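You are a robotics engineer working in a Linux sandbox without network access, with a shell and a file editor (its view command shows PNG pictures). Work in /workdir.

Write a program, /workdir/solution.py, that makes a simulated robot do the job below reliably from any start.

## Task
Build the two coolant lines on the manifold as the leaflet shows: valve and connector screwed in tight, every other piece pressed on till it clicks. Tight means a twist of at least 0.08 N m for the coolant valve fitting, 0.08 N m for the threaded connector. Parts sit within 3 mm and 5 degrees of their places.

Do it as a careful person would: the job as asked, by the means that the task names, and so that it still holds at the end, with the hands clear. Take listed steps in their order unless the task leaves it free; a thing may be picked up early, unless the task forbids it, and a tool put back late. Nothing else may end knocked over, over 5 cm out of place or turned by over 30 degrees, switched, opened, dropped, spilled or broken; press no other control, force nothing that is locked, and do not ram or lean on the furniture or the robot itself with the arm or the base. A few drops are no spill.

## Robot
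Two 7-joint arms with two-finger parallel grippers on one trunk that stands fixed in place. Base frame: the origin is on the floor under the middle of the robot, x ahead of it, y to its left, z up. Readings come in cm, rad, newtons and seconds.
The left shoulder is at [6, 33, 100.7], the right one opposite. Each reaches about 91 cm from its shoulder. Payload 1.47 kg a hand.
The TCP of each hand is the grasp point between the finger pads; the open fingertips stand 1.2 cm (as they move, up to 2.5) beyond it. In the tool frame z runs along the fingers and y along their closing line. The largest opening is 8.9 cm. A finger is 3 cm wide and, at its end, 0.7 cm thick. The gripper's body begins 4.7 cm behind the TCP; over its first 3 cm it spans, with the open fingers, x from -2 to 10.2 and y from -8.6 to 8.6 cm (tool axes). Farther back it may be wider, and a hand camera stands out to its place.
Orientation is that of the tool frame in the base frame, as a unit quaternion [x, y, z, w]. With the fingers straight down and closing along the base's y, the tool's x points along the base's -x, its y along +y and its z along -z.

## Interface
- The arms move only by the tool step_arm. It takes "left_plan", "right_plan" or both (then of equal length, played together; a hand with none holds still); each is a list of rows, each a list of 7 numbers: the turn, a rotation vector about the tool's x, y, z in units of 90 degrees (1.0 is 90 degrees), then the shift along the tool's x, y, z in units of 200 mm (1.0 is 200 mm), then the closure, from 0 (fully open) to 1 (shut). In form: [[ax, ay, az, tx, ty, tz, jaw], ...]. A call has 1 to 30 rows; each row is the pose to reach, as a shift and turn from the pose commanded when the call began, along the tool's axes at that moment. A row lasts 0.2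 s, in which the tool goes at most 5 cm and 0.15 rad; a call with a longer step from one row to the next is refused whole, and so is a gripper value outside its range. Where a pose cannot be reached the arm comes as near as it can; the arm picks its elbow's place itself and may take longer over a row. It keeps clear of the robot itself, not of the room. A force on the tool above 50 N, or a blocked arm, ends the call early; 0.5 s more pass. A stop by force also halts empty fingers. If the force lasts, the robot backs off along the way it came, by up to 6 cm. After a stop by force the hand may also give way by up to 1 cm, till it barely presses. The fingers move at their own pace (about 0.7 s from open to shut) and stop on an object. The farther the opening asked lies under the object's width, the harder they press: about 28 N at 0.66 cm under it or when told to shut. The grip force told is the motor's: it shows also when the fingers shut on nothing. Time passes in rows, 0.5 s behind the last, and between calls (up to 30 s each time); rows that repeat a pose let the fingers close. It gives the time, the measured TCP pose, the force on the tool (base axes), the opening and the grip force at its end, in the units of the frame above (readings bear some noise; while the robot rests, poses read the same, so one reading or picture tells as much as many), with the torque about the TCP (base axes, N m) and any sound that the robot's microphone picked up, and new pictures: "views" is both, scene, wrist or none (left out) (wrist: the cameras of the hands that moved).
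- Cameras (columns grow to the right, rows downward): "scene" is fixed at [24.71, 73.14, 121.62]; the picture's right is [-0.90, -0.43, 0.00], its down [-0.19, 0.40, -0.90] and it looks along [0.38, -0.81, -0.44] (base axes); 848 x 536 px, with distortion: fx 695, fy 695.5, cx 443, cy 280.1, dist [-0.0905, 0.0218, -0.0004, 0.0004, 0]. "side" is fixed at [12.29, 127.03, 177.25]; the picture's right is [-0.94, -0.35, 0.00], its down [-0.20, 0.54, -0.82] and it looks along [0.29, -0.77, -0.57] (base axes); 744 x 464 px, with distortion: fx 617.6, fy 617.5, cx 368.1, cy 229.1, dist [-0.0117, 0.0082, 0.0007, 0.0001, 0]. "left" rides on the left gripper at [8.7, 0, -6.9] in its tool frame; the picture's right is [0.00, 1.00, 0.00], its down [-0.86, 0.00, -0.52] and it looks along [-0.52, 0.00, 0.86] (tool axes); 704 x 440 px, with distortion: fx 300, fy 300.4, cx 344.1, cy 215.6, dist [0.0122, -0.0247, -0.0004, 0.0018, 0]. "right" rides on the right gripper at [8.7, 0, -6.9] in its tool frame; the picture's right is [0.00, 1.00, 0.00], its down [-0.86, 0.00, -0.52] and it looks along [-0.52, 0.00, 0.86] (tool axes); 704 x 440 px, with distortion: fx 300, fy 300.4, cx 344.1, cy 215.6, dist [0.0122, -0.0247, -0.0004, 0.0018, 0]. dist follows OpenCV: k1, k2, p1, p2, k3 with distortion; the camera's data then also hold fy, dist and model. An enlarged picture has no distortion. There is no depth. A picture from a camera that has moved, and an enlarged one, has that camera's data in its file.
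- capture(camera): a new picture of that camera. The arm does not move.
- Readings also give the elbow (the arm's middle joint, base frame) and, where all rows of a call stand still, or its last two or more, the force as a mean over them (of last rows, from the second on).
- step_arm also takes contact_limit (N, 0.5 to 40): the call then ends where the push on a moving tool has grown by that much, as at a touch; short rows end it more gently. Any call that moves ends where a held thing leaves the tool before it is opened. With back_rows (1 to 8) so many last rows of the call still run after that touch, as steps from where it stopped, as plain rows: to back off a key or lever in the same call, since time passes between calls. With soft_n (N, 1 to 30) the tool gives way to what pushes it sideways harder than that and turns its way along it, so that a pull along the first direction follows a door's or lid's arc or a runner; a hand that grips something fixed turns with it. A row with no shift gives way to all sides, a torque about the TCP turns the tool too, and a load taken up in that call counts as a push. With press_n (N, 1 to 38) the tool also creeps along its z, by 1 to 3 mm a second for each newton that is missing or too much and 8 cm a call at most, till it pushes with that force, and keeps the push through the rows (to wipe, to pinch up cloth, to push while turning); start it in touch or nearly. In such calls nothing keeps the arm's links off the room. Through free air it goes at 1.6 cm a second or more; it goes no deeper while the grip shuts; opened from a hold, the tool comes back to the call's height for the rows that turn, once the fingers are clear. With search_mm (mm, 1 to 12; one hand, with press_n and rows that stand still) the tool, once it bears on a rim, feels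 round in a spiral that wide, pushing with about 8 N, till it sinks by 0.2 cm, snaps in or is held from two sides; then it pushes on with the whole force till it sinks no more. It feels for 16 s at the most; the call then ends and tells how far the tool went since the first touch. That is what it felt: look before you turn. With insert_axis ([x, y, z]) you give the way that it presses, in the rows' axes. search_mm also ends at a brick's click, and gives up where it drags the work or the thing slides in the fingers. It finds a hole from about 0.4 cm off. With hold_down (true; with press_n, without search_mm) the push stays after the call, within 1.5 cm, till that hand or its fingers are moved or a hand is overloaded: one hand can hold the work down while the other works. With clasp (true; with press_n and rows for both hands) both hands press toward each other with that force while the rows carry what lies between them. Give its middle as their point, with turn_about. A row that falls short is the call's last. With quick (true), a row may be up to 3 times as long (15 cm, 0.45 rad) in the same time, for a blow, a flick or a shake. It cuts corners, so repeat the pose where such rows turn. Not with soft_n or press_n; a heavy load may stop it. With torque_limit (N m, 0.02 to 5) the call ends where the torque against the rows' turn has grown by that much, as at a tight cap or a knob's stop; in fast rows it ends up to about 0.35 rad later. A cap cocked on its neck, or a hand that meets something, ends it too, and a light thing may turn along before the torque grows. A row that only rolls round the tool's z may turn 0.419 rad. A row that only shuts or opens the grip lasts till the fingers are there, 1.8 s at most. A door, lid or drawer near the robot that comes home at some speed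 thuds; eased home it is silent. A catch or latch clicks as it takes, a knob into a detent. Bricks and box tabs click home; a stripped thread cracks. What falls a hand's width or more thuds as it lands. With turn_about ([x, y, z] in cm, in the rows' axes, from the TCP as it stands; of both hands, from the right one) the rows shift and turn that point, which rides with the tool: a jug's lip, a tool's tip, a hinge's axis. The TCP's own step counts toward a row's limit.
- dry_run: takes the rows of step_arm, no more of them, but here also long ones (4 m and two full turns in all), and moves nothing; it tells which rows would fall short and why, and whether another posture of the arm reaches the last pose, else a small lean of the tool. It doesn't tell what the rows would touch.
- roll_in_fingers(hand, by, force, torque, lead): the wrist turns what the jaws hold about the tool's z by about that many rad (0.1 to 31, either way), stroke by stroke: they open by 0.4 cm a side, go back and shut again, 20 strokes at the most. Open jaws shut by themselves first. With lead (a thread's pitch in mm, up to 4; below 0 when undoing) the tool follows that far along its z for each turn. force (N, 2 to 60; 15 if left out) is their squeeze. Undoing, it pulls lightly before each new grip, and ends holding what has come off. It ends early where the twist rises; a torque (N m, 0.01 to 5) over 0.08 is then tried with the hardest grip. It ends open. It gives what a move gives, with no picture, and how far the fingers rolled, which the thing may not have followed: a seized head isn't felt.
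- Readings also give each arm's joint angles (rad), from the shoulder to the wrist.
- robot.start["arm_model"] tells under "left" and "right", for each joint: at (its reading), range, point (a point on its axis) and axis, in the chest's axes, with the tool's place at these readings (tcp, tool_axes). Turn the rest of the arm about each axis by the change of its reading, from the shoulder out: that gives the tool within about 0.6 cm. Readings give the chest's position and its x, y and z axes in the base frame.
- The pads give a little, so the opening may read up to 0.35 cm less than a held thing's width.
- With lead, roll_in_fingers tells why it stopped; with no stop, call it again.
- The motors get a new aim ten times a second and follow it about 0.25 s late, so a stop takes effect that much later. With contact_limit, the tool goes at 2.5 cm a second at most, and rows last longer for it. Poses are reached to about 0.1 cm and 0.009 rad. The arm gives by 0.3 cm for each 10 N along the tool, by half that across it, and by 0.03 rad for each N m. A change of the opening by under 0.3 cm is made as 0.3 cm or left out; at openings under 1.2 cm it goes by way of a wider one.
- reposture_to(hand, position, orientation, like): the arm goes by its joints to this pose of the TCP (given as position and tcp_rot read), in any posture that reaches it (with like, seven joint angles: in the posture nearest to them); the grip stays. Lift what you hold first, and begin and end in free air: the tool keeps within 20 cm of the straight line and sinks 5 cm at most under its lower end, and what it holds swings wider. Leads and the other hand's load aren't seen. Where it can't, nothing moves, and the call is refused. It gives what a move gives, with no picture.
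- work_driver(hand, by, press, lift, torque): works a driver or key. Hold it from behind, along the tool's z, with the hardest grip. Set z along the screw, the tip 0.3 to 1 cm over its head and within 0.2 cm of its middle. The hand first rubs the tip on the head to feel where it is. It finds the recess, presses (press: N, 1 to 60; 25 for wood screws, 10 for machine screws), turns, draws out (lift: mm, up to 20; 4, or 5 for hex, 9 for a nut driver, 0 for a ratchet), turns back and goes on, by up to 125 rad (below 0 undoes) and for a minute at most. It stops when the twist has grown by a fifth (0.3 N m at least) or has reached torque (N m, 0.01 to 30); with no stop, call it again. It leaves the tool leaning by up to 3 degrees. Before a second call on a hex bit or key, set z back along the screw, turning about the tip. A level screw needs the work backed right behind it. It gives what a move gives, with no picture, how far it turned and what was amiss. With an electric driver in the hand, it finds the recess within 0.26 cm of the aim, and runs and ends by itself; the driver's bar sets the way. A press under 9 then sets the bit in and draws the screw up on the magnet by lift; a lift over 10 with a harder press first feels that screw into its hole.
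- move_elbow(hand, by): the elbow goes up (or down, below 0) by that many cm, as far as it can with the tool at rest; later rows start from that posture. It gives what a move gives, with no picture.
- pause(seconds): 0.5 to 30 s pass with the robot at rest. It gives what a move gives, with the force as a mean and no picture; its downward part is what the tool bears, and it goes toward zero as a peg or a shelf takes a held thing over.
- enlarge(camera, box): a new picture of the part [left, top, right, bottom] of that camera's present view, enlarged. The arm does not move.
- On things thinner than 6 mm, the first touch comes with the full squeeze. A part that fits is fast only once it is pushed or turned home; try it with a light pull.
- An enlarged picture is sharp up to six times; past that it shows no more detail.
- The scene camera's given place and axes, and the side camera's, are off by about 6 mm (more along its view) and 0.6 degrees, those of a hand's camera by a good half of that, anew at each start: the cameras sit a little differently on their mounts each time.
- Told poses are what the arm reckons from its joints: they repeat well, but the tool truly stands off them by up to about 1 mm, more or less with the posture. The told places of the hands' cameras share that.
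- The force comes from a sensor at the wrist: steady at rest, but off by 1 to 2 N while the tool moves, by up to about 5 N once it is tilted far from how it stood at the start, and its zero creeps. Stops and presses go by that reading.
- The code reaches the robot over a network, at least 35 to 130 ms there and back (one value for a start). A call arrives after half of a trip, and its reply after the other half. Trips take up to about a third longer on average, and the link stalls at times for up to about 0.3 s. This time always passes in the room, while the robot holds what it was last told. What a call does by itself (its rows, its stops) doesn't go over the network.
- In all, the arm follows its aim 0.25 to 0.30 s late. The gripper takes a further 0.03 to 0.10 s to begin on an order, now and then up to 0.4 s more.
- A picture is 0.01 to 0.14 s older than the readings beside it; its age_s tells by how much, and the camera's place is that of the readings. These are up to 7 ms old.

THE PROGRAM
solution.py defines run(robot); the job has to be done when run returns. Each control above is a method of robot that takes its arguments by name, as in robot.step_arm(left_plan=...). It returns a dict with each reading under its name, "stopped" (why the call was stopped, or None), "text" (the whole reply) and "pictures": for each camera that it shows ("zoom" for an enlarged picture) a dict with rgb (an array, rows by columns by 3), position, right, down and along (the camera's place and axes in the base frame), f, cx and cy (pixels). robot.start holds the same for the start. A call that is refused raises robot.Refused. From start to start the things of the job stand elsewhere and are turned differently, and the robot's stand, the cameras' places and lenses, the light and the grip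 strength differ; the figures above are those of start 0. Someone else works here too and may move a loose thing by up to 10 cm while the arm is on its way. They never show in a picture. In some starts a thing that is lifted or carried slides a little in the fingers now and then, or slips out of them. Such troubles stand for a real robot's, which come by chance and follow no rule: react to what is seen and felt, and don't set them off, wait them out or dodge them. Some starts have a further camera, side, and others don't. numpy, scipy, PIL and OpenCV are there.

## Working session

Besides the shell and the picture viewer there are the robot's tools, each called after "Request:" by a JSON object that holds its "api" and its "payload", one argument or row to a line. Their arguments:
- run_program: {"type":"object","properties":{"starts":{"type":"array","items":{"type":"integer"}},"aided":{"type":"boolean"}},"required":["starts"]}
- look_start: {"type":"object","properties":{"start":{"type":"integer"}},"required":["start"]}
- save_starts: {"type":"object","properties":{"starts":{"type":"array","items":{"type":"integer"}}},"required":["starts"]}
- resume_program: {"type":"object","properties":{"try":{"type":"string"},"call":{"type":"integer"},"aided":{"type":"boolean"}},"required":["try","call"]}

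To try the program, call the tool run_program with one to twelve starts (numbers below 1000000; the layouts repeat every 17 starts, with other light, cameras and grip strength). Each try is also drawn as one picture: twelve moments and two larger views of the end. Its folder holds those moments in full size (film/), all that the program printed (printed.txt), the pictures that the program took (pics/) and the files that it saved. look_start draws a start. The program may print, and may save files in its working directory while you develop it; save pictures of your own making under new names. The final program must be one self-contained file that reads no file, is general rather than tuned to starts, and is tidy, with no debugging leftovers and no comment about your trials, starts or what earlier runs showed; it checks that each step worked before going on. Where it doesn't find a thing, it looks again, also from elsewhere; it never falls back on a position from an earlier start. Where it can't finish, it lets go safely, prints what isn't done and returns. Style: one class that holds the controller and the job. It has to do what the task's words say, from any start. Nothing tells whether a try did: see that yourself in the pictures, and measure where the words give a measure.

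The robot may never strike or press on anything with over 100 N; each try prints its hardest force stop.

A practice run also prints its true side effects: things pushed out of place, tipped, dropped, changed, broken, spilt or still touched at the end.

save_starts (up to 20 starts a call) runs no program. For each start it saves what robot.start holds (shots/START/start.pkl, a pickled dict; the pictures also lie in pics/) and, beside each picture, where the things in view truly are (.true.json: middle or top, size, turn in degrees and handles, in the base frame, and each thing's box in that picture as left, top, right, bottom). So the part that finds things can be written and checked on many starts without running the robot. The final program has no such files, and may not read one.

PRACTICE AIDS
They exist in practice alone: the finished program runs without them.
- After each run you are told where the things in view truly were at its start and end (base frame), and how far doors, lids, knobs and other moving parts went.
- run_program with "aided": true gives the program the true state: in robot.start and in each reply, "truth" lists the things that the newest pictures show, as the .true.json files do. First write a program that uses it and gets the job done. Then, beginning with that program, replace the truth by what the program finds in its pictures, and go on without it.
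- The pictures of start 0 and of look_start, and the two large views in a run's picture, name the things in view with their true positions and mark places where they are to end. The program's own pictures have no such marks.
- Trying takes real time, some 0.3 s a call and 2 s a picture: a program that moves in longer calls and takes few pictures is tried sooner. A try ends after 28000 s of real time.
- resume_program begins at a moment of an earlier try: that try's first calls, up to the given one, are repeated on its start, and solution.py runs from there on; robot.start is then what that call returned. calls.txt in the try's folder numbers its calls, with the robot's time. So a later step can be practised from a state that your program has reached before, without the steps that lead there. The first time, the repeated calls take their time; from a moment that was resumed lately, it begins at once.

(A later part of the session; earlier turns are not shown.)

```bash
cd /workdir && ls && wc -l src/*.py && cat mk.sh rs.sh sh.sh && cat src/a_core.py
```

```text
an.py
benches.pkl
c1.py
dbg.py
dev.py
e1.py
e10.py
e11.py
e12.py
e13.py
e14.py
e15.py
e16.py
e2.py
e3.py
e4.py
e5.py
e6.py
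e7.py
e8.py
e9.py
ed.py
kin0.py
kin1.py
mapv.py
mk.sh
mont.py
pics
rect.py
rs.sh
runs
sh.sh
shots
sim.py
solution.py
src
src_031
src_047
src_old
st.py
start0
t1.py
t10.py
t11.py
t12.py
t13.py
t14.py
t15.py
t16.py
t17.py
t18.py
t19.py
t2.py
t20.py
t21.py
t22.py
t23.py
t24.py
t25.py
t26.py
t27.py
t28.py
t3.py
t30.py
t31.py
t4.py
t5.py
t6.py
t7.py
t8.py
t9.py
tr.py
tr.sh
tt.sh
v
xlib.py
   243 src/a_core.py
   175 src/b_view.py
    96 src/c_parts.py
   237 src/d_fit.py
   170 src/e_map.py
   180 src/f_grasp.py
   991 src/g_class.py
  2092 total
#!/bin/bash
cd /workdir; if [ "$1" = final ]; then cat src/*.py > solution.py; else (cat src/*.py dbg.py; echo "${1}") > solution.py; fi; python -c "import ast;ast.parse(open('solution.py').read())"
#!/bin/bash
# rs.sh RUN START CALL [expfile] [settings]
cd /workdir; R=$(python -c "
import pickle,base64
print('RESUME=(%d,%r)'%($3,base64.b64encode(pickle.load(open('runs/%03d_start$2/log.pkl'%$1,'rb'))['states'][$3])))")
(cat src/*.py dbg.py; echo "$R"; [ -n "$4" ] && cat $4; echo "${5}") > solution.py; python -c "import ast;ast.parse(open('solution.py').read())"
#!/bin/bash
# sh.sh RUN START FROM TO regex width : compact trace
/workdir/tr.sh $1 $2 $3 $4 "${5:-.}" 500 | sed 's/stopped in row [0-9]* ([a-z]* hand): //; s/np.float64//g; s/array//g; s/ cpu[0-9.]*//; s/ g2[78]\.[0-9]//; s/ g0\.[0-9]//; s/the force on the tool changed by as much as was asked/TOUCH/' | cut -c1-${6:-200}
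"""Builds the two coolant lines on the manifold.

Lengths are in cm and poses are 4 x 4 matrices. Once the manifold is found, things are placed in the bench frame:
its origin is on the bench top under the manifold's middle, x points to the inlet (the back), y to the valve's port.
A part's frame has its origin in the middle of its foot, z toward its top and x along its wide side.
"""
from functools import lru_cache
from itertools import product
from types import SimpleNamespace

import cv2
import numpy as np
from scipy.optimize import least_squares
from scipy.spatial import ConvexHull
from scipy.spatial.transform import Rotation

X, Y, Z = np.eye(3)
HANDS = ("left", "right")


class Record(SimpleNamespace):
    """Named values that belong together; a record equals only itself."""
    __eq__, __ne__, __hash__ = object.__eq__, object.__ne__, object.__hash__


# ---------------------------------------------------------------- geometry

def unit(v):
    v = np.asarray(v, float)
    return v / np.maximum(np.linalg.norm(v, axis=-1, keepdims=True), 1e-9)


def length(v):
    return np.linalg.norm(v, axis=-1)


def rot_y(angle):
    c, s, o = np.cos(angle), np.sin(angle), np.zeros_like(angle, float)
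    return np.stack([c, o, s, o, o + 1, o, -s, o, c], -1).reshape(np.shape(angle) + (3, 3))


def rot_z(angle):
    c, s, o = np.cos(angle), np.sin(angle), np.zeros_like(angle, float)
    return np.stack([c, -s, o, s, c, o, o, o, o + 1], -1).reshape(np.shape(angle) + (3, 3))


def rot(vector):
    return Rotation.from_rotvec(vector).as_matrix()


def rot_vector(matrix):
    return Rotation.from_matrix(matrix).as_rotvec()


def yaw_of(frame):
    return np.arctan2(frame[1, 0], frame[0, 0])


def pose(turn=np.eye(3), place=(0, 0, 0)):
    turn, place = np.asarray(turn, float), np.asarray(place, float)
    out = np.zeros(np.broadcast_shapes(turn.shape[:-2], place.shape[:-1]) + (4, 4))
    out[..., :3, :3], out[..., :3, 3], out[..., 3, 3] = turn, place, 1
    return out


def shifted(frame, shift):
    return pose(frame[..., :3, :3], frame[..., :3, 3] + shift)


def turned(frame, turn, pivot):
    return pose(turn @ frame[:3, :3], pivot + turn @ (frame[:3, 3] - pivot))


def inverse(frame):
    return np.linalg.inv(frame)


def carry(frame, points):
    """Points given in a frame (or in each of a stack of frames), in the frame's parent."""
    points = np.asarray(points, float)
    origin = frame[..., :3, 3] if points.ndim == 1 else frame[..., None, :3, 3]
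    return points @ np.swapaxes(frame[..., :3, :3], -1, -2) + origin


def angle_between(a, b):
    return np.arccos(np.clip((unit(a) * unit(b)).sum(-1), -1, 1))


def box_points(low, high, step):
    """Points on the faces of a box."""
    ticks = [np.linspace(a, b, int(np.ceil((b - a) / step)) + 1) for a, b in zip(low, high)]
    grid = np.stack(np.meshgrid(*ticks), -1).reshape(-1, 3)
    return grid[(np.isclose(grid, low) | np.isclose(grid, high)).any(1)]


# ---------------------------------------------------------------- the arms and hands

WIDEST = 8.9
PAD_HALF, PAD_LENGTH, PAD_THICK = 1.5, 4.0, 0.7
CAMERA = pose(np.array([[0, 1, 0], [-0.856, 0, -0.517], [-0.517, 0, 0.856]]).T, (8.7, 0, -6.9))
TOOL_DOWN = np.diag([1.0, -1.0, -1.0])
ARM_RADIUS = 6.5
HAND_BALLS = np.array([(0, 0, -10), (5, 0, -8), (0, 0, -2)])
PLATFORM_FRONT, PLATFORM_TOP = 22.0, 75.0


def fingertip(opening):
    """How far the fingertips stand beyond the TCP."""
    return float(np.interp(opening, [0, 3.2, 4.4, 5.5, 7.2, 8.9], [2.45, 2.45, 2.33, 2.15, 1.77, 1.2]))


@lru_cache(maxsize=None)
def hand_points(opening):
    """Points on the fingers and on the rest of the hand, in the tool frame."""
    side, tip = opening / 2, fingertip(opening)
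    finger = np.vstack([box_points((-PAD_HALF, side, tip - PAD_LENGTH), (PAD_HALF, side + PAD_THICK, tip), 0.5),
                        box_points((-0.9, side + 0.9, tip - PAD_LENGTH), (0.9, side + 1.25, tip - 0.9), 0.6)])
    joints = [(side + 0.3, -4.7), (side + 0.3, tip - 4.5), (side + 1.5, tip - 4.4), (side + 4.8, tip - 6.8),
              (side + 4.4, tip - 9)]
    link = np.array([(x, y, z) for a, b in zip(joints, joints[1:]) for y, z in np.linspace(a, b, 4)
                     for x in (-1.2, 0, 1.2)])
    body = np.vstack([link, link * [1, -1, 1], box_points((-2.4, -5.2, -8), (2.4, 5.2, -4.7), 1.7),
                      box_points((-3.7, -5.2, -15), (3.7, 5.2, -9), 2.1), box_points((-5.8, -2, -12), (-3, 2, -8.2), 2),
                      box_points((7.2, -1.6, -10.1), (11, 1.6, -6.3), 1.9), np.linspace((4, 0, -12), (7, 0, -9.5), 3)])
    return np.vstack([finger, finger * [1, -1, 1]]), body


def arm_geometry(start, hand):
    """The arm's links, found by turning the told joints back to zero."""
    model, chest = start["arm_model"][hand], pose(np.array(start["chest axes"]).T, start["chest position"])
    frame, points, axes = chest, [], []
    for reading, point, axis in zip(model["at"], np.array(model["point"]), unit(model["axis"])):
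        points.append(carry(frame, point))
        axes.append(frame[:3, :3] @ axis)
        frame = frame @ turned(pose(), rot(-reading * axis), point)
    tool = frame @ pose(np.array(model["tool_axes"]).T, model["tcp"])
    upper, fore = (points[3] - points[0]) * [1, 0, 1], (points[5] - points[3]) * [1, 0, 1]
    return Record(shoulder=points[0], upper=upper, fore=fore, last=(tool[:3, 3] - points[5]) * [1, 0, 1],
                  sign=np.sign([axis[2 - i % 2] for i, axis in enumerate(axes)]), tool=np.round(tool[:3, :3]),
                  straight=np.arctan2(upper[0], upper[2]) - np.arctan2(fore[0], fore[2]),
                  limits=np.array(model["range"]).T)


def forward(arm, joints):
    """The tool's pose and the centres of balls that cover the arm (the elbow first), for each set of joints."""
    q = np.moveaxis(np.asarray(joints, float) * arm.sign, -1, 0)
    upper = rot_z(q[0]) @ rot_y(q[1]) @ rot_z(q[2])
    fore = upper @ rot_y(q[3])
    last = fore @ rot_z(q[4]) @ rot_y(q[5])
    elbow = arm.shoulder + upper @ arm.upper
    wrist = elbow + fore @ arm.fore
    balls = [elbow] + [elbow + fore @ (arm.fore * [1, 1, share]) for share in (0.2, 0.45, 0.7, 0.85, 1)]
    balls += [wrist + last @ (arm.last * [1, 1, share]) for share in (0, 0.25)]
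    return pose(last @ rot_z(q[6]) @ arm.tool, wrist + last @ arm.last), np.stack(balls, -2)


def postures(arm, tool):
    """Joint sets that put the tool at a pose, in closed form for a range of angles of the last joint."""
    q7 = np.linspace(-2.9, 2.9, 117)
    last = tool[:3, :3] @ arm.tool.T @ rot_z(-q7)
    span = tool[:3, 3] - last @ arm.last - arm.shoulder
    a, b = length(arm.upper), length(arm.fore)
    cosine = (length(span) ** 2 - a * a - b * b) / (2 * a * b)
    q4 = arm.straight + np.arccos(np.clip(cosine, -1, 1))
    folded = arm.upper + rot_y(q4) @ arm.fore
    slant, span = np.arctan2(folded[:, 0], folded[:, 2]), unit(span)
    along = (last[:, :, 1] * span).sum(1)
    across = unit(last[:, :, 1] - along[:, None] * span)
    swivel = -along / np.tan(q4 - slant) / np.sqrt(np.maximum(1 - along ** 2, 1e-9))
    ok = (abs(cosine) < 0.96) & (abs(swivel) < 1)
    q7, last, q4, slant, span, across, swivel = (v[ok] for v in (q7, last, q4, slant, span, across, swivel[:, None]))
    found = []
    for side, flip in product((1, -1), (1, -1)):
        normal = swivel * across + side * np.sqrt(1 - swivel ** 2) * np.cross(span, across)
        upper = np.stack([normal, np.cross(span, normal), span], -1) @ rot_y(-slant)
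        wrist = np.swapaxes(upper @ rot_y(q4), 1, 2) @ last
        found.append(np.stack([np.arctan2(flip * upper[:, 1, 2], flip * upper[:, 0, 2]),
                               flip * np.arccos(np.clip(upper[:, 2, 2], -1, 1)),
                               np.arctan2(flip * upper[:, 2, 1], -flip * upper[:, 2, 0]), q4,
                               np.arctan2(-wrist[:, 0, 1], wrist[:, 1, 1]),
                               np.arctan2(-wrist[:, 2, 0], wrist[:, 2, 2]), q7], -1))
    joints = np.concatenate(found) * arm.sign
    allowed = ((joints > arm.limits[0] + 0.14) & (joints < arm.limits[1] - 0.14)).all(1)
    return joints[allowed & (joints[:, 1] * arm.sign[1] > -0.9) & (abs(joints[:, 2]) < 0.7)]


def strain(arm, joints):
    """How awkward postures are: twisted, near a joint's end, stretched out or with too many axes in line."""
    room = np.minimum(joints - arm.limits[0], arm.limits[1] - joints)
    bend = joints[..., 3] * arm.sign[3] - arm.straight
    return (5 * (np.maximum(0, 0.6 - room) ** 2).sum(-1) + 8 * np.maximum(0, 0.75 - bend) ** 2
            + joints ** 2 @ [0, 0, 0.5, 0, 0.3, 0, 0.04] + 1.5 * np.exp(-(joints[..., 1] ** 2 + joints[..., 5] ** 2) / 0.25))


def steer(arm, joints, tools, rounds=8):
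    """Joint sets near the given ones that come as near to the tool poses as they can."""
    joints = np.array(joints, float)
    for _ in range(rounds):
        now = forward(arm, joints[:, None] + np.vstack([np.zeros(7), 1e-4 * np.eye(7)]))[0]
        turn = tools[:, None, :3, :3] @ np.swapaxes(now[..., :3, :3], -1, -2)
        miss = np.concatenate([(tools[:, None, :3, 3] - now[..., :3, 3]) / 15,
                               rot_vector(turn.reshape(-1, 3, 3)).reshape(-1, 8, 3)], -1)
        slope = (miss[:, :1] - miss[:, 1:]) / 1e-4
        step = (slope @ np.linalg.solve(np.swapaxes(slope, 1, 2) @ slope + 0.004 * np.eye(6), miss[:, 0, :, None]))[..., 0]
        joints += step * 0.25 / np.maximum(0.25, abs(step).max(1, keepdims=True))
        joints = np.clip(joints, arm.limits[0] + 0.1, arm.limits[1] - 0.1)
        joints[:, 3] = arm.sign[3] * np.maximum(joints[:, 3] * arm.sign[3], arm.straight + 0.25)
    return joints


def homing(arm, joints, goal, places, shares):
    """The postures on a way toward a goal posture, with the TCP at these places as these shares of it are done.

    An arm that is led by its tool moves its joints as little as it can, so it ends with its elbow elsewhere. Each
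    turn of the tool is chosen from the posture that the arm then has, so that the wrist bends the goal's way.
    """
    way = [joints]
    for place, before, share in zip(places[1:], shares, shares[1:]):
        wish = way[-1] + (goal - way[-1]) * (share - before) / max(1 - before, 1e-6)
        wish[:4] = steer(arm, wish[None], pose(forward(arm, wish)[0][:3, :3], place)[None], 2)[0, :4]
        turn = rot_vector(forward(arm, goal)[0][:3, :3] @ forward(arm, wish)[0][:3, :3].T)
        tool = pose(rot(turn * np.clip(3 * share - 2, 0, 1) ** 2) @ forward(arm, wish)[0][:3, :3], place)
        way.append(steer(arm, way[-1][None], tool[None], 3)[0])
    way.append(steer(arm, way[-1][None], forward(arm, goal)[0][None])[0])
    return np.array(way)


def apart(a, b):
    """The distance and the angle between poses."""
    cosine = ((a[..., :3, :3] * b[..., :3, :3]).sum((-1, -2)) - 1) / 2
    return length((a - b)[..., :3, 3]), np.arccos(np.clip(cosine, -1, 1))


def in_strides(arm, way):
    """A way of postures taken anew, so that the tool goes in even strides of at most 2.5 cm and 0.11 rad."""
    way = np.vstack([np.linspace(a, b, 4, endpoint=False) for a, b in zip(way, way[1:])] + [way[-1]])
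    tools = forward(arm, way)[0]
    distance, angle = apart(tools[:-1], tools[1:])
    effort = np.cumsum([0, *np.max([distance / 2.5, angle / 0.11, abs(np.diff(way, axis=0)).max(1) / 0.15], 0) + 1e-6])
    at = np.linspace(0, effort[-1], int(effort[-1]) + 2)
    return np.stack([np.interp(at, effort, column) for column in way.T], -1)
```

```bash
cd /workdir && cat src/c_parts.py
```

```text
# ---------------------------------------------------------------- the parts

def lathe(profile, sides=28, at=0.0):
    angles = np.arange(sides) * 2 * np.pi / sides
    return np.array([(at + r * np.cos(a), r * np.sin(a), z) for z, r in profile for a in angles])


def ball(top, at=0.0):
    return lathe([(top - 0.6 + 0.75 * np.sin(a), 0.75 * np.cos(a)) for a in np.linspace(-0.927, 0.927, 9)], 20, at)


def tube(begin, end):
    knob = lathe([(0.56 * np.sin(a), 0.56 * np.cos(a)) for a in np.linspace(-1.2, 1.2, 5)], 12)[:, [0, 2, 1]]
    return np.vstack([knob + (begin[0], 0, begin[1]), knob + (end[0], 0, end[1])])


def hose(beads):
    return [piece + 1.7 * i * Z for i in range(beads) for piece in (lathe([(0, 1), (0.82, 1), (1.58, 0.46)]), ball(2.6))]


def skin_of(piece):
    """Points a finger's margin apart all over a convex piece."""
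    corners = piece[ConvexHull(piece).simplices]
    shares = np.array([(i, j, 12 - i - j) for i in range(13) for j in range(13 - i)]) / 12
    points = (shares @ corners).reshape(-1, 3)
    return points[np.unique(np.round(points / 0.14), axis=0, return_index=True)[1]]


def make_shape(name, colour, pieces, waist, crown=None, lie=90, wide=False, swivels=False, extra=(), nips=()):
    """A part as convex pieces.

    The waist lists the heights at which pads hold it for fitting. Nips are lesser places to take it by, as a point
    and a width along x. The crown is the fingertips' height and the width along y when it is taken from above.
    Lie is how far it is tipped when it lies on its side. A part that swivels can still be aimed once it is on.
    """
    points = np.vstack(pieces)
    ends, height = np.cumsum([len(piece) for piece in pieces]), points[:, 2].max()
    return Record(name=name, colour=colour, points=points, pieces=list(zip([0, *ends], ends)), height=height,
                  middle=height / 2 * Z, radius=length(points - height / 2 * Z).max(), waist=np.outer(waist, Z),
                  crown=crown or (height - 1.25, 1.45), lie=np.radians(lie), wide=wide, swivels=swivels, nips=nips,
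                  skin=np.vstack([skin_of(piece) for piece in [*pieces, *extra]]))


THREAD = [lathe([(0, 0.61), (0.9, 0.61)]), lathe([(0.9, 1.1), (2.1, 1.1)], 6)]
HANDLE = box_points((-0.35, -2.1, 2.25), (0.35, -1.45, 3.9), 0.35)
LEVER = np.vstack([box_points((-0.24, -2.04, 2.3), (0.24, -1.48, 3.86), 0.12),
                   lathe([(-1.15, 0.43), (-1.3, 0.43), (-1.45, 0.43)], 16)[:, [0, 2, 1]] + 3.08 * Z])
MOUTH = [lathe([(3.08, 0.3), (3.6, 0.26)], 12, at) for at in (-1.42, 1.42)]
FORK = [piece for s in (1, -1)
        for piece in (tube((0, 1.54), (1.88 * s, 2.28)), tube((2 * s, 2.47), (2 * s, 3.3)), ball(4.5, 2 * s))]
BEAD_WAISTS = (1.7 * np.arange(4)[:, None] + [0.1, 0.4, 0.7]).ravel()
VALVE = make_shape("valve", "orange", THREAD + [lathe([(2.1, 0.92), (2.38, 1.1), (3.67, 1.1), (4.24, 0.59)]), ball(5.4)],
                   (2.5, 2.8, 3.1, 3.4, 3.65), extra=[HANDLE], nips=[((0, 0, 1.5), 2.2)])
CONNECTOR = make_shape("connector", "orange", THREAD + [lathe([(2.1, 0.59), (2.6, 0.59)]), ball(3.6)],
                       (1.0, 1.25, 1.5, 1.75, 2.0), nips=[((0, 0, 3.0), 1.5)])
SHORT_HOSE = make_shape("short hose", "blue", hose(2), BEAD_WAISTS[:6], nips=[((0, 0, 3.7), 1.5)])
LONG_HOSE = make_shape("long hose", "blue", hose(4), BEAD_WAISTS)
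BRANCH = make_shape("branch", "orange", [lathe([(0, 1), (0.9, 1), (1.5, 0.62)])] + FORK, (3.9,), (1.7, 1.12), 95,
                    wide=True, nips=[((0, 0, 0.45), 2.0), ((2, 0, 3.9), 1.5), ((-2, 0, 3.9), 1.5)])
ROUND_NOZZLE = make_shape("round nozzle", "orange", [lathe([(0, 1), (0.8, 1), (3.2, 0.36)])], (0.1, 0.3, 0.5, 0.7),
                          (2.3, 1.15), 106, swivels=True)
FLAT_NOZZLE = make_shape("flat nozzle", "orange",
                         [lathe([(0, 1.02), (0.86, 0.99)]), np.vstack([lathe([(0.86, 0.93)]), *MOUTH])],
                         (0.15, 0.3, 0.45, 0.6, 0.75), (2.8, 0.72), 105, wide=True, swivels=True)

SOCKET_DEPTH, JOINT, SEATED = 0.9, 0.3 * Z, 0.15
THREAD_DEPTH, LEAD_IN = 0.9, 0.5
THREAD_TURNS, THREAD_PITCH_MM = 3, 1.4


def leaflet_steps():
    """The parts in the leaflet's order, each with its finished pose and the step whose part carries it."""
    steps = []
    for shape, under, offset in ((VALVE, None, PORTS[0]), (CONNECTOR, None, PORTS[1]), (SHORT_HOSE, 1, 0 * Y),
                                 (BRANCH, 2, 0 * Y), (ROUND_NOZZLE, 3, -2 * Y), (ROUND_NOZZLE, 3, 2 * Y),
                                 (LONG_HOSE, 0, 0 * Y), (FLAT_NOZZLE, 6, 0 * Y)):
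        below = None if under is None else steps[under]
        foot = offset + (below.frame[:3, 3] + (below.shape.height - SOCKET_DEPTH) * Z if below else -THREAD_DEPTH * Z)
        steps.append(Record(shape=shape, frame=pose(rot_z(-np.pi / 2), foot), below=below, part=None,
                            fast=False, done=False))
    return steps


def middle_of(part):
    return carry(part.frame, part.shape.middle)


def distance_between(part, other):
    return length(middle_of(part) - middle_of(other))


def lying(shape, heading):
    """The turn of a part that lies on its side with its top toward a heading."""
    return rot_z(heading + np.pi / 2) @ rot(shape.lie * X)
```

```bash
cd /workdir && sed -n 1,400p src/g_class.py
```

```text
# ---------------------------------------------------------------- the job

NO_LOAD = np.zeros((0, 3))
TIGHT_NM, TIGHTENING = 0.12, 0.26
SEATING_PUSH, GRIP_BEARS, HARDEST_PUSH, ARM_STIFFNESS = 8, 25, 34, 20
ASKEW, MOST_ASKEW = np.radians([2.5, 4.3])
WALL_GAP = 12.8
ATTEMPTS = 6


class Setback(Exception):
    """A step did not work out; the scene is looked at anew."""


class CoolantLines:
    def __init__(self, robot):
        self.robot = robot
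        self.state = dict(robot.start)
        self.lens = {hand: robot.start["pictures"][hand] for hand in HANDS}
        self.arms = {hand: arm_geometry(robot.start, hand) for hand in HANDS}
        self.white = {hand: white_of(self.lens[hand]["rgb"]) for hand in HANDS}
        self.mount = {hand: np.zeros(7) for hand in HANDS}
        self.bench = {hand: pose() for hand in HANDS}
        self.opening = {hand: WIDEST for hand in HANDS}
        self.aim = {hand: self.told(hand) for hand in HANDS}
        self.idle = {hand: np.zeros(6) for hand in HANDS}
        self.resting = dict.fromkeys(HANDS)
        self.hands, self.active, self.ends, self.lane = [], None, None, None
        self.steps, self.loose, self.held = leaflet_steps(), [], None
        self.ground = unmapped_bench()
        self.terrain = make_terrain(self.ground)
        self.clicks, self.setbacks, self.random = 0, 0, np.random.default_rng(0)

    # ------------------------------------------------------------ readings and plain moves

    def call(self, control, **arguments):
        try:
            reply = getattr(self.robot, control)(**arguments)
        except self.robot.Refused as refusal:
            raise Setback(f"{control} was refused: {refusal}") from refusal
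        self.state.update(reply)
        heard = " ".join(line for line in reply["text"].splitlines() if "heard" in line)
        self.clicks += "snap" in heard or "click" in heard
        for step in self.steps if "pop" in heard else ():
            if step.shape.swivels:
                step.fast = step.done = False
        return reply

    def told(self, hand):
        return pose(Rotation.from_quat(self.state[hand + "_tcp_rot"]).as_matrix(), self.state[hand + "_position"])

    def tool(self, hand):
        return inverse(self.bench[hand]) @ self.told(hand)

    def aimed(self, hand):
        return inverse(self.bench[hand]) @ self.aim[hand]

    def joints(self, hand):
        return np.array(self.state[hand + "_joint angles"])

    def width(self, hand):
        return self.state[hand + "_gripper_width"]

    def wrench(self, hand):
        """The force and the torque on the tool as read, in the bench's axes."""
        return (np.array([self.state[hand + "_ft_force"], self.state[hand + "_ft_torque"]]) @ self.bench[hand][:3, :3]).ravel()

    def borne(self, hand):
        """How much force and torque have changed since the hand was last free."""
        return self.wrench(hand) - self.idle[hand]

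    def shoulder(self, hand):
        return carry(inverse(self.bench[hand]), self.arms[hand].shoulder)

    def rows(self, hand, steps, **options):
        """Plays steps (a turn in rad and a shift in cm, in the tool's axes) with the present opening."""
        jaw = float(np.clip(1 - self.opening[hand] / WIDEST, 0, 1))
        plan = [[*map(float, np.asarray(step) / ([np.pi / 2] * 3 + [20] * 3)), jaw] for step in steps]
        reply = self.call("step_arm", **{hand + "_plan": plan}, **options)
        self.aim[hand] = self.aim[hand] @ pose(rot(steps[-1][:3]), steps[-1][3:])
        if reply["stopped"] or "press_n" in options:
            self.aim[hand] = self.told(hand)
        return reply

    def grip(self, hand, opening):
        self.opening[hand] = opening
        self.rows(hand, np.zeros((2, 6)))

    def glide(self, hand, goal, stride=1.5, swing=0.12, **options):
        """Moves the tool straight to a pose, and tells whether something stopped it."""
        way = inverse(self.aim[hand]) @ self.bench[hand] @ goal
        turn, shift = rot_vector(way[:3, :3]), way[:3, 3]
        count = int(np.clip(np.ceil(max(length(shift) / stride, length(turn) / swing)), 1, 29))
        shares = [*np.arange(1, count + 1) / count, 1]
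        return self.rows(hand, np.outer(shares, [*turn, *shift]), **options)["stopped"]

    def move_freely(self, hand, goal, stride=1.5):
        """Moves the tool straight to a pose where nothing should be in its way."""
        for _ in range(2):
            stopped = self.glide(hand, goal, stride, contact_limit=8)
            self.aim[hand], miss = self.told(hand), apart(self.tool(hand), goal)[0]
            if stopped or miss < 0.13:
                break
        if stopped or miss > 0.5:
            raise Setback("the hand was held up on its way")
        self.idle[hand] = self.wrench(hand)

    def relax(self, hand):
        """Gives way to what pushes on the tool, till little of that is left."""
        self.glide(hand, self.tool(hand), 0.4)
        for _ in range(4):
            force = self.borne(hand)[:3]
            if length(force) < 3:
                break
            self.glide(hand, shifted(self.aimed(hand), force / ARM_STIFFNESS), 0.2)
        self.aim[hand] = self.told(hand)

    def twist(self, hand, angle, **options):
        """Turns the tool about the upright through its TCP, and tells whether something stopped it."""
        return self.glide(hand, turned(self.aimed(hand), rot_z(angle), self.aimed(hand)[:3, 3]), **options)

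    def lead(self, hand, goal):
        """Takes the fingertips to a pose against a resistance. The arm gives, so its aim is led on by what is missing."""
        aim, tip = goal, fingertip(self.width(hand)) * Z
        for _ in range(6):
            self.glide(hand, aim, 0.25, 0.08)
            miss = carry(goal, tip) - carry(self.tool(hand), tip)
            if length(miss[:2]) < 0.025 or length(self.borne(hand)[:3]) > 12:
                break
            aim = shifted(aim, miss * [0.8, 0.8, 0])

    def settle(self, hand, force):
        """Pushes what the hand holds down till there is a click or this force, giving way where a ball guides it aside."""
        clicks, lowest = self.clicks, self.tool(hand)[2, 3] - 1.1
        for _ in range(20):
            borne = self.borne(hand)[:3]
            if self.clicks > clicks or borne[2] > force or self.tool(hand)[2, 3] < lowest:
                break
            self.glide(hand, shifted(self.aimed(hand), np.clip(borne * [0.8, 0.8, 0] / ARM_STIFFNESS, -0.15, 0.15) - 0.13 * Z), 0.1)

    def wiggle(self, hand):
        """Circles the tool a little about its aim, so that what it presses on a ball does not stick halfway."""
        angles = np.linspace(0, 4 * np.pi, 21)
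        shifts = np.minimum(0.2, 0.5 * np.sin(angles / 4))[:, None] * (rot_z(angles) @ X) @ self.tool(hand)[:3, :3]
        self.rows(hand, np.hstack([0 * shifts, shifts]))

    def feel_in(self, hand, force, reach):
        """Presses down, feeling round for the hole under what the hand holds."""
        self.rows(hand, np.zeros((3, 6)), press_n=force, search_mm=reach, insert_axis=(-self.tool(hand)[2, :3]).tolist())
        self.relax(hand)

    def push(self, hand, force):
        """Pushes straight down from a light touch till there is a click or this force; tells whether there was.

        The arm gives under the load, also sideways, so its aim is led on by what it has given.
        """
        start, clicks = self.tool(hand), self.clicks
        aim, borne = self.aimed(hand), 0.0
        while self.clicks == clicks and borne < force and start[2, 3] - min(aim[2, 3] + 2.5, self.tool(hand)[2, 3]) < 1.0:
            aim = shifted(aim, (start - self.tool(hand))[:3, 3] * [1, 1, 0] - np.clip((force - borne) / 20, 0.12, 0.4) * Z)
            if self.glide(hand, aim, 0.1):
                break
            borne = self.borne(hand)[2]
        self.relax(hand)
        return self.clicks > clicks or borne >= force

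    def view(self, hand, picture):
        return make_view(picture, self.white[hand], self.mount[hand], self.width(hand), self.bench[hand])

    def look(self, hand, box):
        return self.view(hand, self.call("enlarge", camera=hand, box=[int(v) for v in box])["pictures"]["zoom"])

    def look_at(self, hand, target, radius):
        """An enlarged view of what lies around a target."""
        lens = self.lens[hand]
        size = np.array(lens["rgb"].shape[1::-1])
        seen = carry(inverse(self.tool(hand) @ CAMERA), target)
        half = np.minimum(lens["f"] * radius / max(seen[2], 1) * np.array([1.3, 1]), size / 2)
        middle = np.clip([lens["cx"], lens["cy"]] + lens["f"] * seen[:2] / max(seen[2], 1), half, size - half)
        return self.look(hand, (*(middle - half), *(middle + half)))

    # ------------------------------------------------------------ postures and routes

    def arm_places(self, hand, joints):
        """The tool's pose and the centres of balls that cover the arm, in the bench frame."""
        tools, balls = forward(self.arms[hand], joints)
        to_bench = inverse(self.bench[hand])
        return to_bench @ tools, carry(to_bench, balls)

    def set_lane(self, trust):
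        """The arms stay within the bench's ends, where walls may stand, or at least no farther out than the shoulders."""
        right, left = trust * self.ends + [WALL_GAP, -WALL_GAP]
        self.lane = min(right, self.shoulder("right")[1] - 1.5), max(left, self.shoulder("left")[1] + 1.5)
        self.resting = dict.fromkeys(HANDS)
        self.resting = {hand: self.rest_posture(hand) for hand in HANDS}

    def arm_room(self, hand, joints, terrain=None):
        """The room to spare between an arm and the bench, its ends and the robot's trunk.

        With a terrain to plan on, the other arm is taken to be at rest; else things count as they are now.
        """
        tools, balls = self.arm_places(hand, joints)
        own = carry(self.bench[hand], balls)
        mine = np.concatenate([balls, carry(tools, HAND_BALLS)], -2)
        gaps_to = [mine[..., 1] - self.lane[0], self.lane[1] - mine[..., 1],
                   np.maximum(own[..., 0] - PLATFORM_FRONT, own[..., 2] - PLATFORM_TOP - 2) - ARM_RADIUS,
                   length(own[..., 5:, :2] - self.arms[hand].shoulder[:2]) - 17]
        other = HANDS[hand == "left"]
        other_joints = self.resting[other] if terrain else self.joints(other)
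        if other_joints is not None:
            their_tool, theirs = self.arm_places(other, other_joints)
            theirs = np.vstack([theirs, carry(their_tool, HAND_BALLS)])
            gaps_to.append(length(mine[..., None, :] - theirs).min(-1) - 2 * ARM_RADIUS - 3)
        return np.minimum(headroom((terrain or self.terrain).arm, balls) - ARM_RADIUS, np.concatenate(gaps_to, -1).min(-1))

    def posture(self, hand, tool, near=None, terrain=None):
        """The easiest clear posture for a tool pose and its cost, or None; only such as an arm takes by itself."""
        joints = postures(self.arms[hand], self.bench[hand] @ tool)
        cost = strain(self.arms[hand], joints)
        if near is not None:
            cost = cost + 0.15 * length(joints - near)
        order = np.argsort(cost)[:60]
        order = order[~np.tril(length(joints[order, None] - joints[order]) < 1.2, -1).any(1)]
        order = order[self.arm_room(hand, joints[order], terrain) > 0] if len(order) else order
        return Record(joints=joints[order[0]], cost=cost[order[0]]) if len(order) else None

    def load(self, hand):
        holds = self.held and self.held.hand == hand
        return carry(self.held.pose, self.held.part.shape.points[::9]) if holds else NO_LOAD

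    def hand_room(self, hand, tools):
        """How far the hand and its load pass over everything."""
        fingers, body = hand_points(round(self.width(hand), 1))
        return headroom(self.terrain.passing, carry(tools, np.vstack([fingers[::5], body, self.load(hand)])))

    def route(self, hand, begin, end):
        """Postures from one toward another that keep clear of everything, as low and straight as may be."""
        arm, ends = self.arms[hand], np.array([begin, end])
        tools = self.arm_places(hand, ends)[0]
        first, last = tools[:, :3, 3]
        arm_room, hand_room = min(-1, self.arm_room(hand, ends).min() - 0.5), min(1.5, self.hand_room(hand, tools).min() - 0.3)
        straight, swung = (first + last) / 2, self.arm_places(hand, (begin + end) / 2)[0][:3, 3]
        for rise, middle in product((0, 3, 6, 10, 15, 21), (straight, swung, (-9, *straight[1:]))):
            corners = np.array([first, first, middle, last, last])
            if self.held:
                corners[2, 0] = max(corners[2, 0], -5)
            corners[1:4, 2] = np.maximum(corners[1:4, 2], max(first[2], last[2]) + rise if rise else 0)
            shares = np.array([0, 0, 0.5, 1, 1])
            effort = np.cumsum([0, *(length(np.diff(corners, axis=0)) / 3 + np.diff(shares) * abs(end - begin).max() / 0.12)])
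            at = np.linspace(0, effort[-1], int(effort[-1]) + 3)
            places, shares = np.stack([np.interp(at, effort, column) for column in corners.T], -1), np.interp(at, effort, shares)
            turns = self.arm_places(hand, begin + shares[:, None] * (end - begin))[0][:, :3, :3]
            if self.hand_room(hand, pose(turns, places)).min() > hand_room - 1:
                way = in_strides(arm, homing(arm, begin, end, carry(self.bench[hand], places), shares))[1:]
                taken = self.arm_places(hand, way)[0]
                if (max(apart(taken[-1], tools[1])) < 0.03 and self.hand_room(hand, taken).min() > hand_room
                        and self.arm_room(hand, way).min() > arm_room):
                    return way
        return None

    def waypoints(self, hand, joints):
        """Postures by way of which an arm may get to one that it cannot go to directly."""
        halfway = self.arm_places(hand, (self.joints(hand) + joints) / 2)[0]
        tools = [self.above(hand, tool, least) for tool, least in ((self.tool(hand), 0), (halfway, 0), (halfway, 8))]
        for pitch, ahead, beside in product((0.5, 0.0, 1.0), (-9, 2), (0.5, 0.0, 0.9)):
            tools.append(pose(rot_y(-pitch) @ TOOL_DOWN, (ahead, beside * self.shoulder(hand)[1], 27)))
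        return (found.joints for found in (self.posture(hand, tool, joints) for tool in tools) if found)

    def way_to(self, hand, joints):
        """A route to a posture, or else to a waypoint from which there is one; with its goal."""
        def arrives(way):
            return way is not None and abs(way[-1] - joints)[:4].max() < 1.2

        way = self.route(hand, self.joints(hand), joints)
        if arrives(way):
            return way, joints
        for via in self.waypoints(hand, joints):
            way = self.route(hand, self.joints(hand), via)
            begin = None if way is None else self.swivel(hand, way[-1], via)[1]
            if way is not None and abs(begin - self.joints(hand)).max() > 0.1 and arrives(self.route(hand, begin, joints)):
                return way, via
        raise Setback("no clear way for the arm")

    def travel(self, hand, joints):
        """Takes the arm to a posture through free air."""
        for _ in range(6):
            way, goal = self.way_to(hand, joints)
            if self.go_along(hand, way):
                self.bring_elbow(hand, goal)
                taken, meant = strain(self.arms[hand], np.array([self.joints(hand), joints]))
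                if goal is joints and (abs(self.joints(hand) - joints)[4:].max() < 1.5 or taken < meant + 1):
                    return
        raise Setback("the arm does not take the posture")

    def go_along(self, hand, way):
        """Leads the tool as these postures would, and tells whether the arm has kept to them to the end."""
        for piece in np.array_split(way, len(way) // 13 + 1):
            tools = forward(self.arms[hand], piece)[0]
            steps = inverse(self.aim[hand]) @ tools
            reply = self.rows(hand, np.hstack([rot_vector(steps[:, :3, :3]), steps[:, :3, 3]]))
            distance, angle = apart(self.told(hand), tools[-1])
            self.aim[hand] = self.told(hand) if distance > 0.25 or angle > 0.03 else self.aim[hand]
            if reply["stopped"] or distance > 1 or angle > 0.1:
                raise Setback(f"the arm did not get through: {reply['stopped'] or 'it fell short'}")
            if abs(self.joints(hand) - piece[-1]).max() > 0.25:
                return False
        return True

    def swivel(self, hand, joints, goal):
        """How far the elbow can be raised, with the tool at rest, toward where a goal has it; and the posture then."""
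        arm = self.arms[hand]
        way = steer(arm, np.linspace(joints, goal, 8), forward(arm, joints)[0][None])
        heights = forward(arm, way)[1][:, 0, 2]
        end = heights.argmax() or -1
        clear = self.arm_room(hand, way).min() > min(-1.5, self.arm_room(hand, joints) - 0.5)
        return (heights[end] - heights[0], way[end]) if clear and abs(heights[end] - heights[0]) > 0.6 else (0.0, joints)

    def bring_elbow(self, hand, goal):
        lift = self.swivel(hand, self.joints(hand), goal)[0]
        if lift:
            self.call("move_elbow", hand=hand, by=float(lift))

    def above(self, hand, tool, least):
        """A tool pose raised till hand and load pass over everything."""
        return shifted(tool, max(least, 1.8 - self.hand_room(hand, tool)) * Z)

    def hover(self, hand, tool, near, least):
        found = self.posture(hand, self.above(hand, tool, least), near) or self.posture(hand, self.above(hand, tool, 2.0), near)
        if found is None:
            raise Setback("the arm cannot get above the place")
        self.travel(hand, found.joints)

    def rise(self, hand, least):
        self.move_freely(hand, self.above(hand, self.tool(hand), least))

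    def rest_posture(self, hand):
        """A posture out of the other arm's way: before the own shoulder, with the hand's camera turned outward."""
        shoulder, plans = self.arms[hand].shoulder, []
        side = np.sign(shoulder[1])
        for ahead, outward, spin in product((36, 41, 46, 51), (8, 4, 0, -5, -10), (1.5, 0.8, 0)):
            place = shoulder[0] + ahead, shoulder[1] + side * outward, self.bench[hand][2, 3] + 33
            found = self.posture(hand, inverse(self.bench[hand]) @ pose(rot_z(side * spin) @ TOOL_DOWN, place), terrain=self.terrain)
            if found:
                room = min(4, self.arm_room(hand, found.joints, self.terrain))
                plans.append((0.5 * found.cost + 0.1 * (ahead - outward) - 0.5 * spin - 0.3 * room, found.joints))
        return min(plans, key=lambda plan: plan[0])[1] if plans else self.joints(hand)

    def rest(self, hand):
        if max(apart(self.told(hand), forward(self.arms[hand], self.resting[hand])[0])) > 0.5:
            self.travel(hand, self.resting[hand])

    def use(self, hand):
        if self.active != hand:
            self.rest(HANDS[hand == "left"])
            self.active = hand

    # ------------------------------------------------------------ looking

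    def vantages(self, hand, target, distance):
        """Postures from which the hand's camera sees a target clear of the fingers."""
        self.use(hand)
        self.grip(hand, WIDEST)
        outward = target - self.shoulder(hand)
        found = []
        for heading, pitch, spin in product((np.arctan2(outward[1], outward[0]), 0.0, 0.7, -0.7),
                                            np.radians([0, 20, 40, 60, 80]), np.radians(np.arange(0, 360, 45))):
            turn = rot_z(heading) @ rot_y(-pitch) @ TOOL_DOWN @ rot_z(spin)
            sight = turn @ CAMERA[:3, :3] @ unit([0, -0.25, 1])
            tool = pose(turn, target - distance * sight - turn @ CAMERA[:3, 3])
            spot = self.posture(hand, tool, self.joints(hand)) if sight[2] < -0.45 and self.hand_room(hand, tool) > 1.5 else None
            if spot:
                hidden = headroom(self.terrain.fingers[2], target - np.arange(3, distance, 0.3)[:, None] * sight) < 0
                found.append(Record(joints=spot.joints, cost=spot.cost + 2 * hidden, sight=sight, turn=turn))
        return found

    def go_to_vantage(self, hand, spots, dislike):
        """Takes the camera to the best of these vantages that the arm can get to."""
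        if not spots:
            raise Setback("no place to look from")
        spots = sorted(spots, key=lambda spot: spot.cost + dislike(spot))[:6]
        spot = next((spot for spot in spots if self.route(hand, self.joints(hand), spot.joints) is not None), spots[0])
        self.travel(hand, spot.joints)
        return spot

    def close_views(self, hand, target, radius, steepness, toward=None):
        """Two near views of a target from different sides, looking down about this steeply and about this way."""
        def dislike(spot):
            return 4 * abs(spot.sight[2] + steepness) + (0 if toward is None else 4 * (1 - unit(spot.sight[:2]) @ toward[:2]))

        spots = []
        for distance in (14, 18, 23, 28):
            spots += self.vantages(hand, target, distance) if len(spots) < 40 else []
        first = self.go_to_vantage(hand, spots, dislike)
        views = [self.look_at(hand, target, radius)]
        self.go_to_vantage(hand, spots, lambda spot: dislike(spot) + 0.2 * length(spot.joints - first.joints)
                           + 5 * max(0, 1.0 - angle_between(spot.sight, first.sight)))
        return views + [self.look_at(hand, target, radius)]

    def nearest_hand(self, point):
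        return min(self.hands, key=lambda hand: length(point - self.shoulder(hand)) - 4 * (hand == self.active))
```

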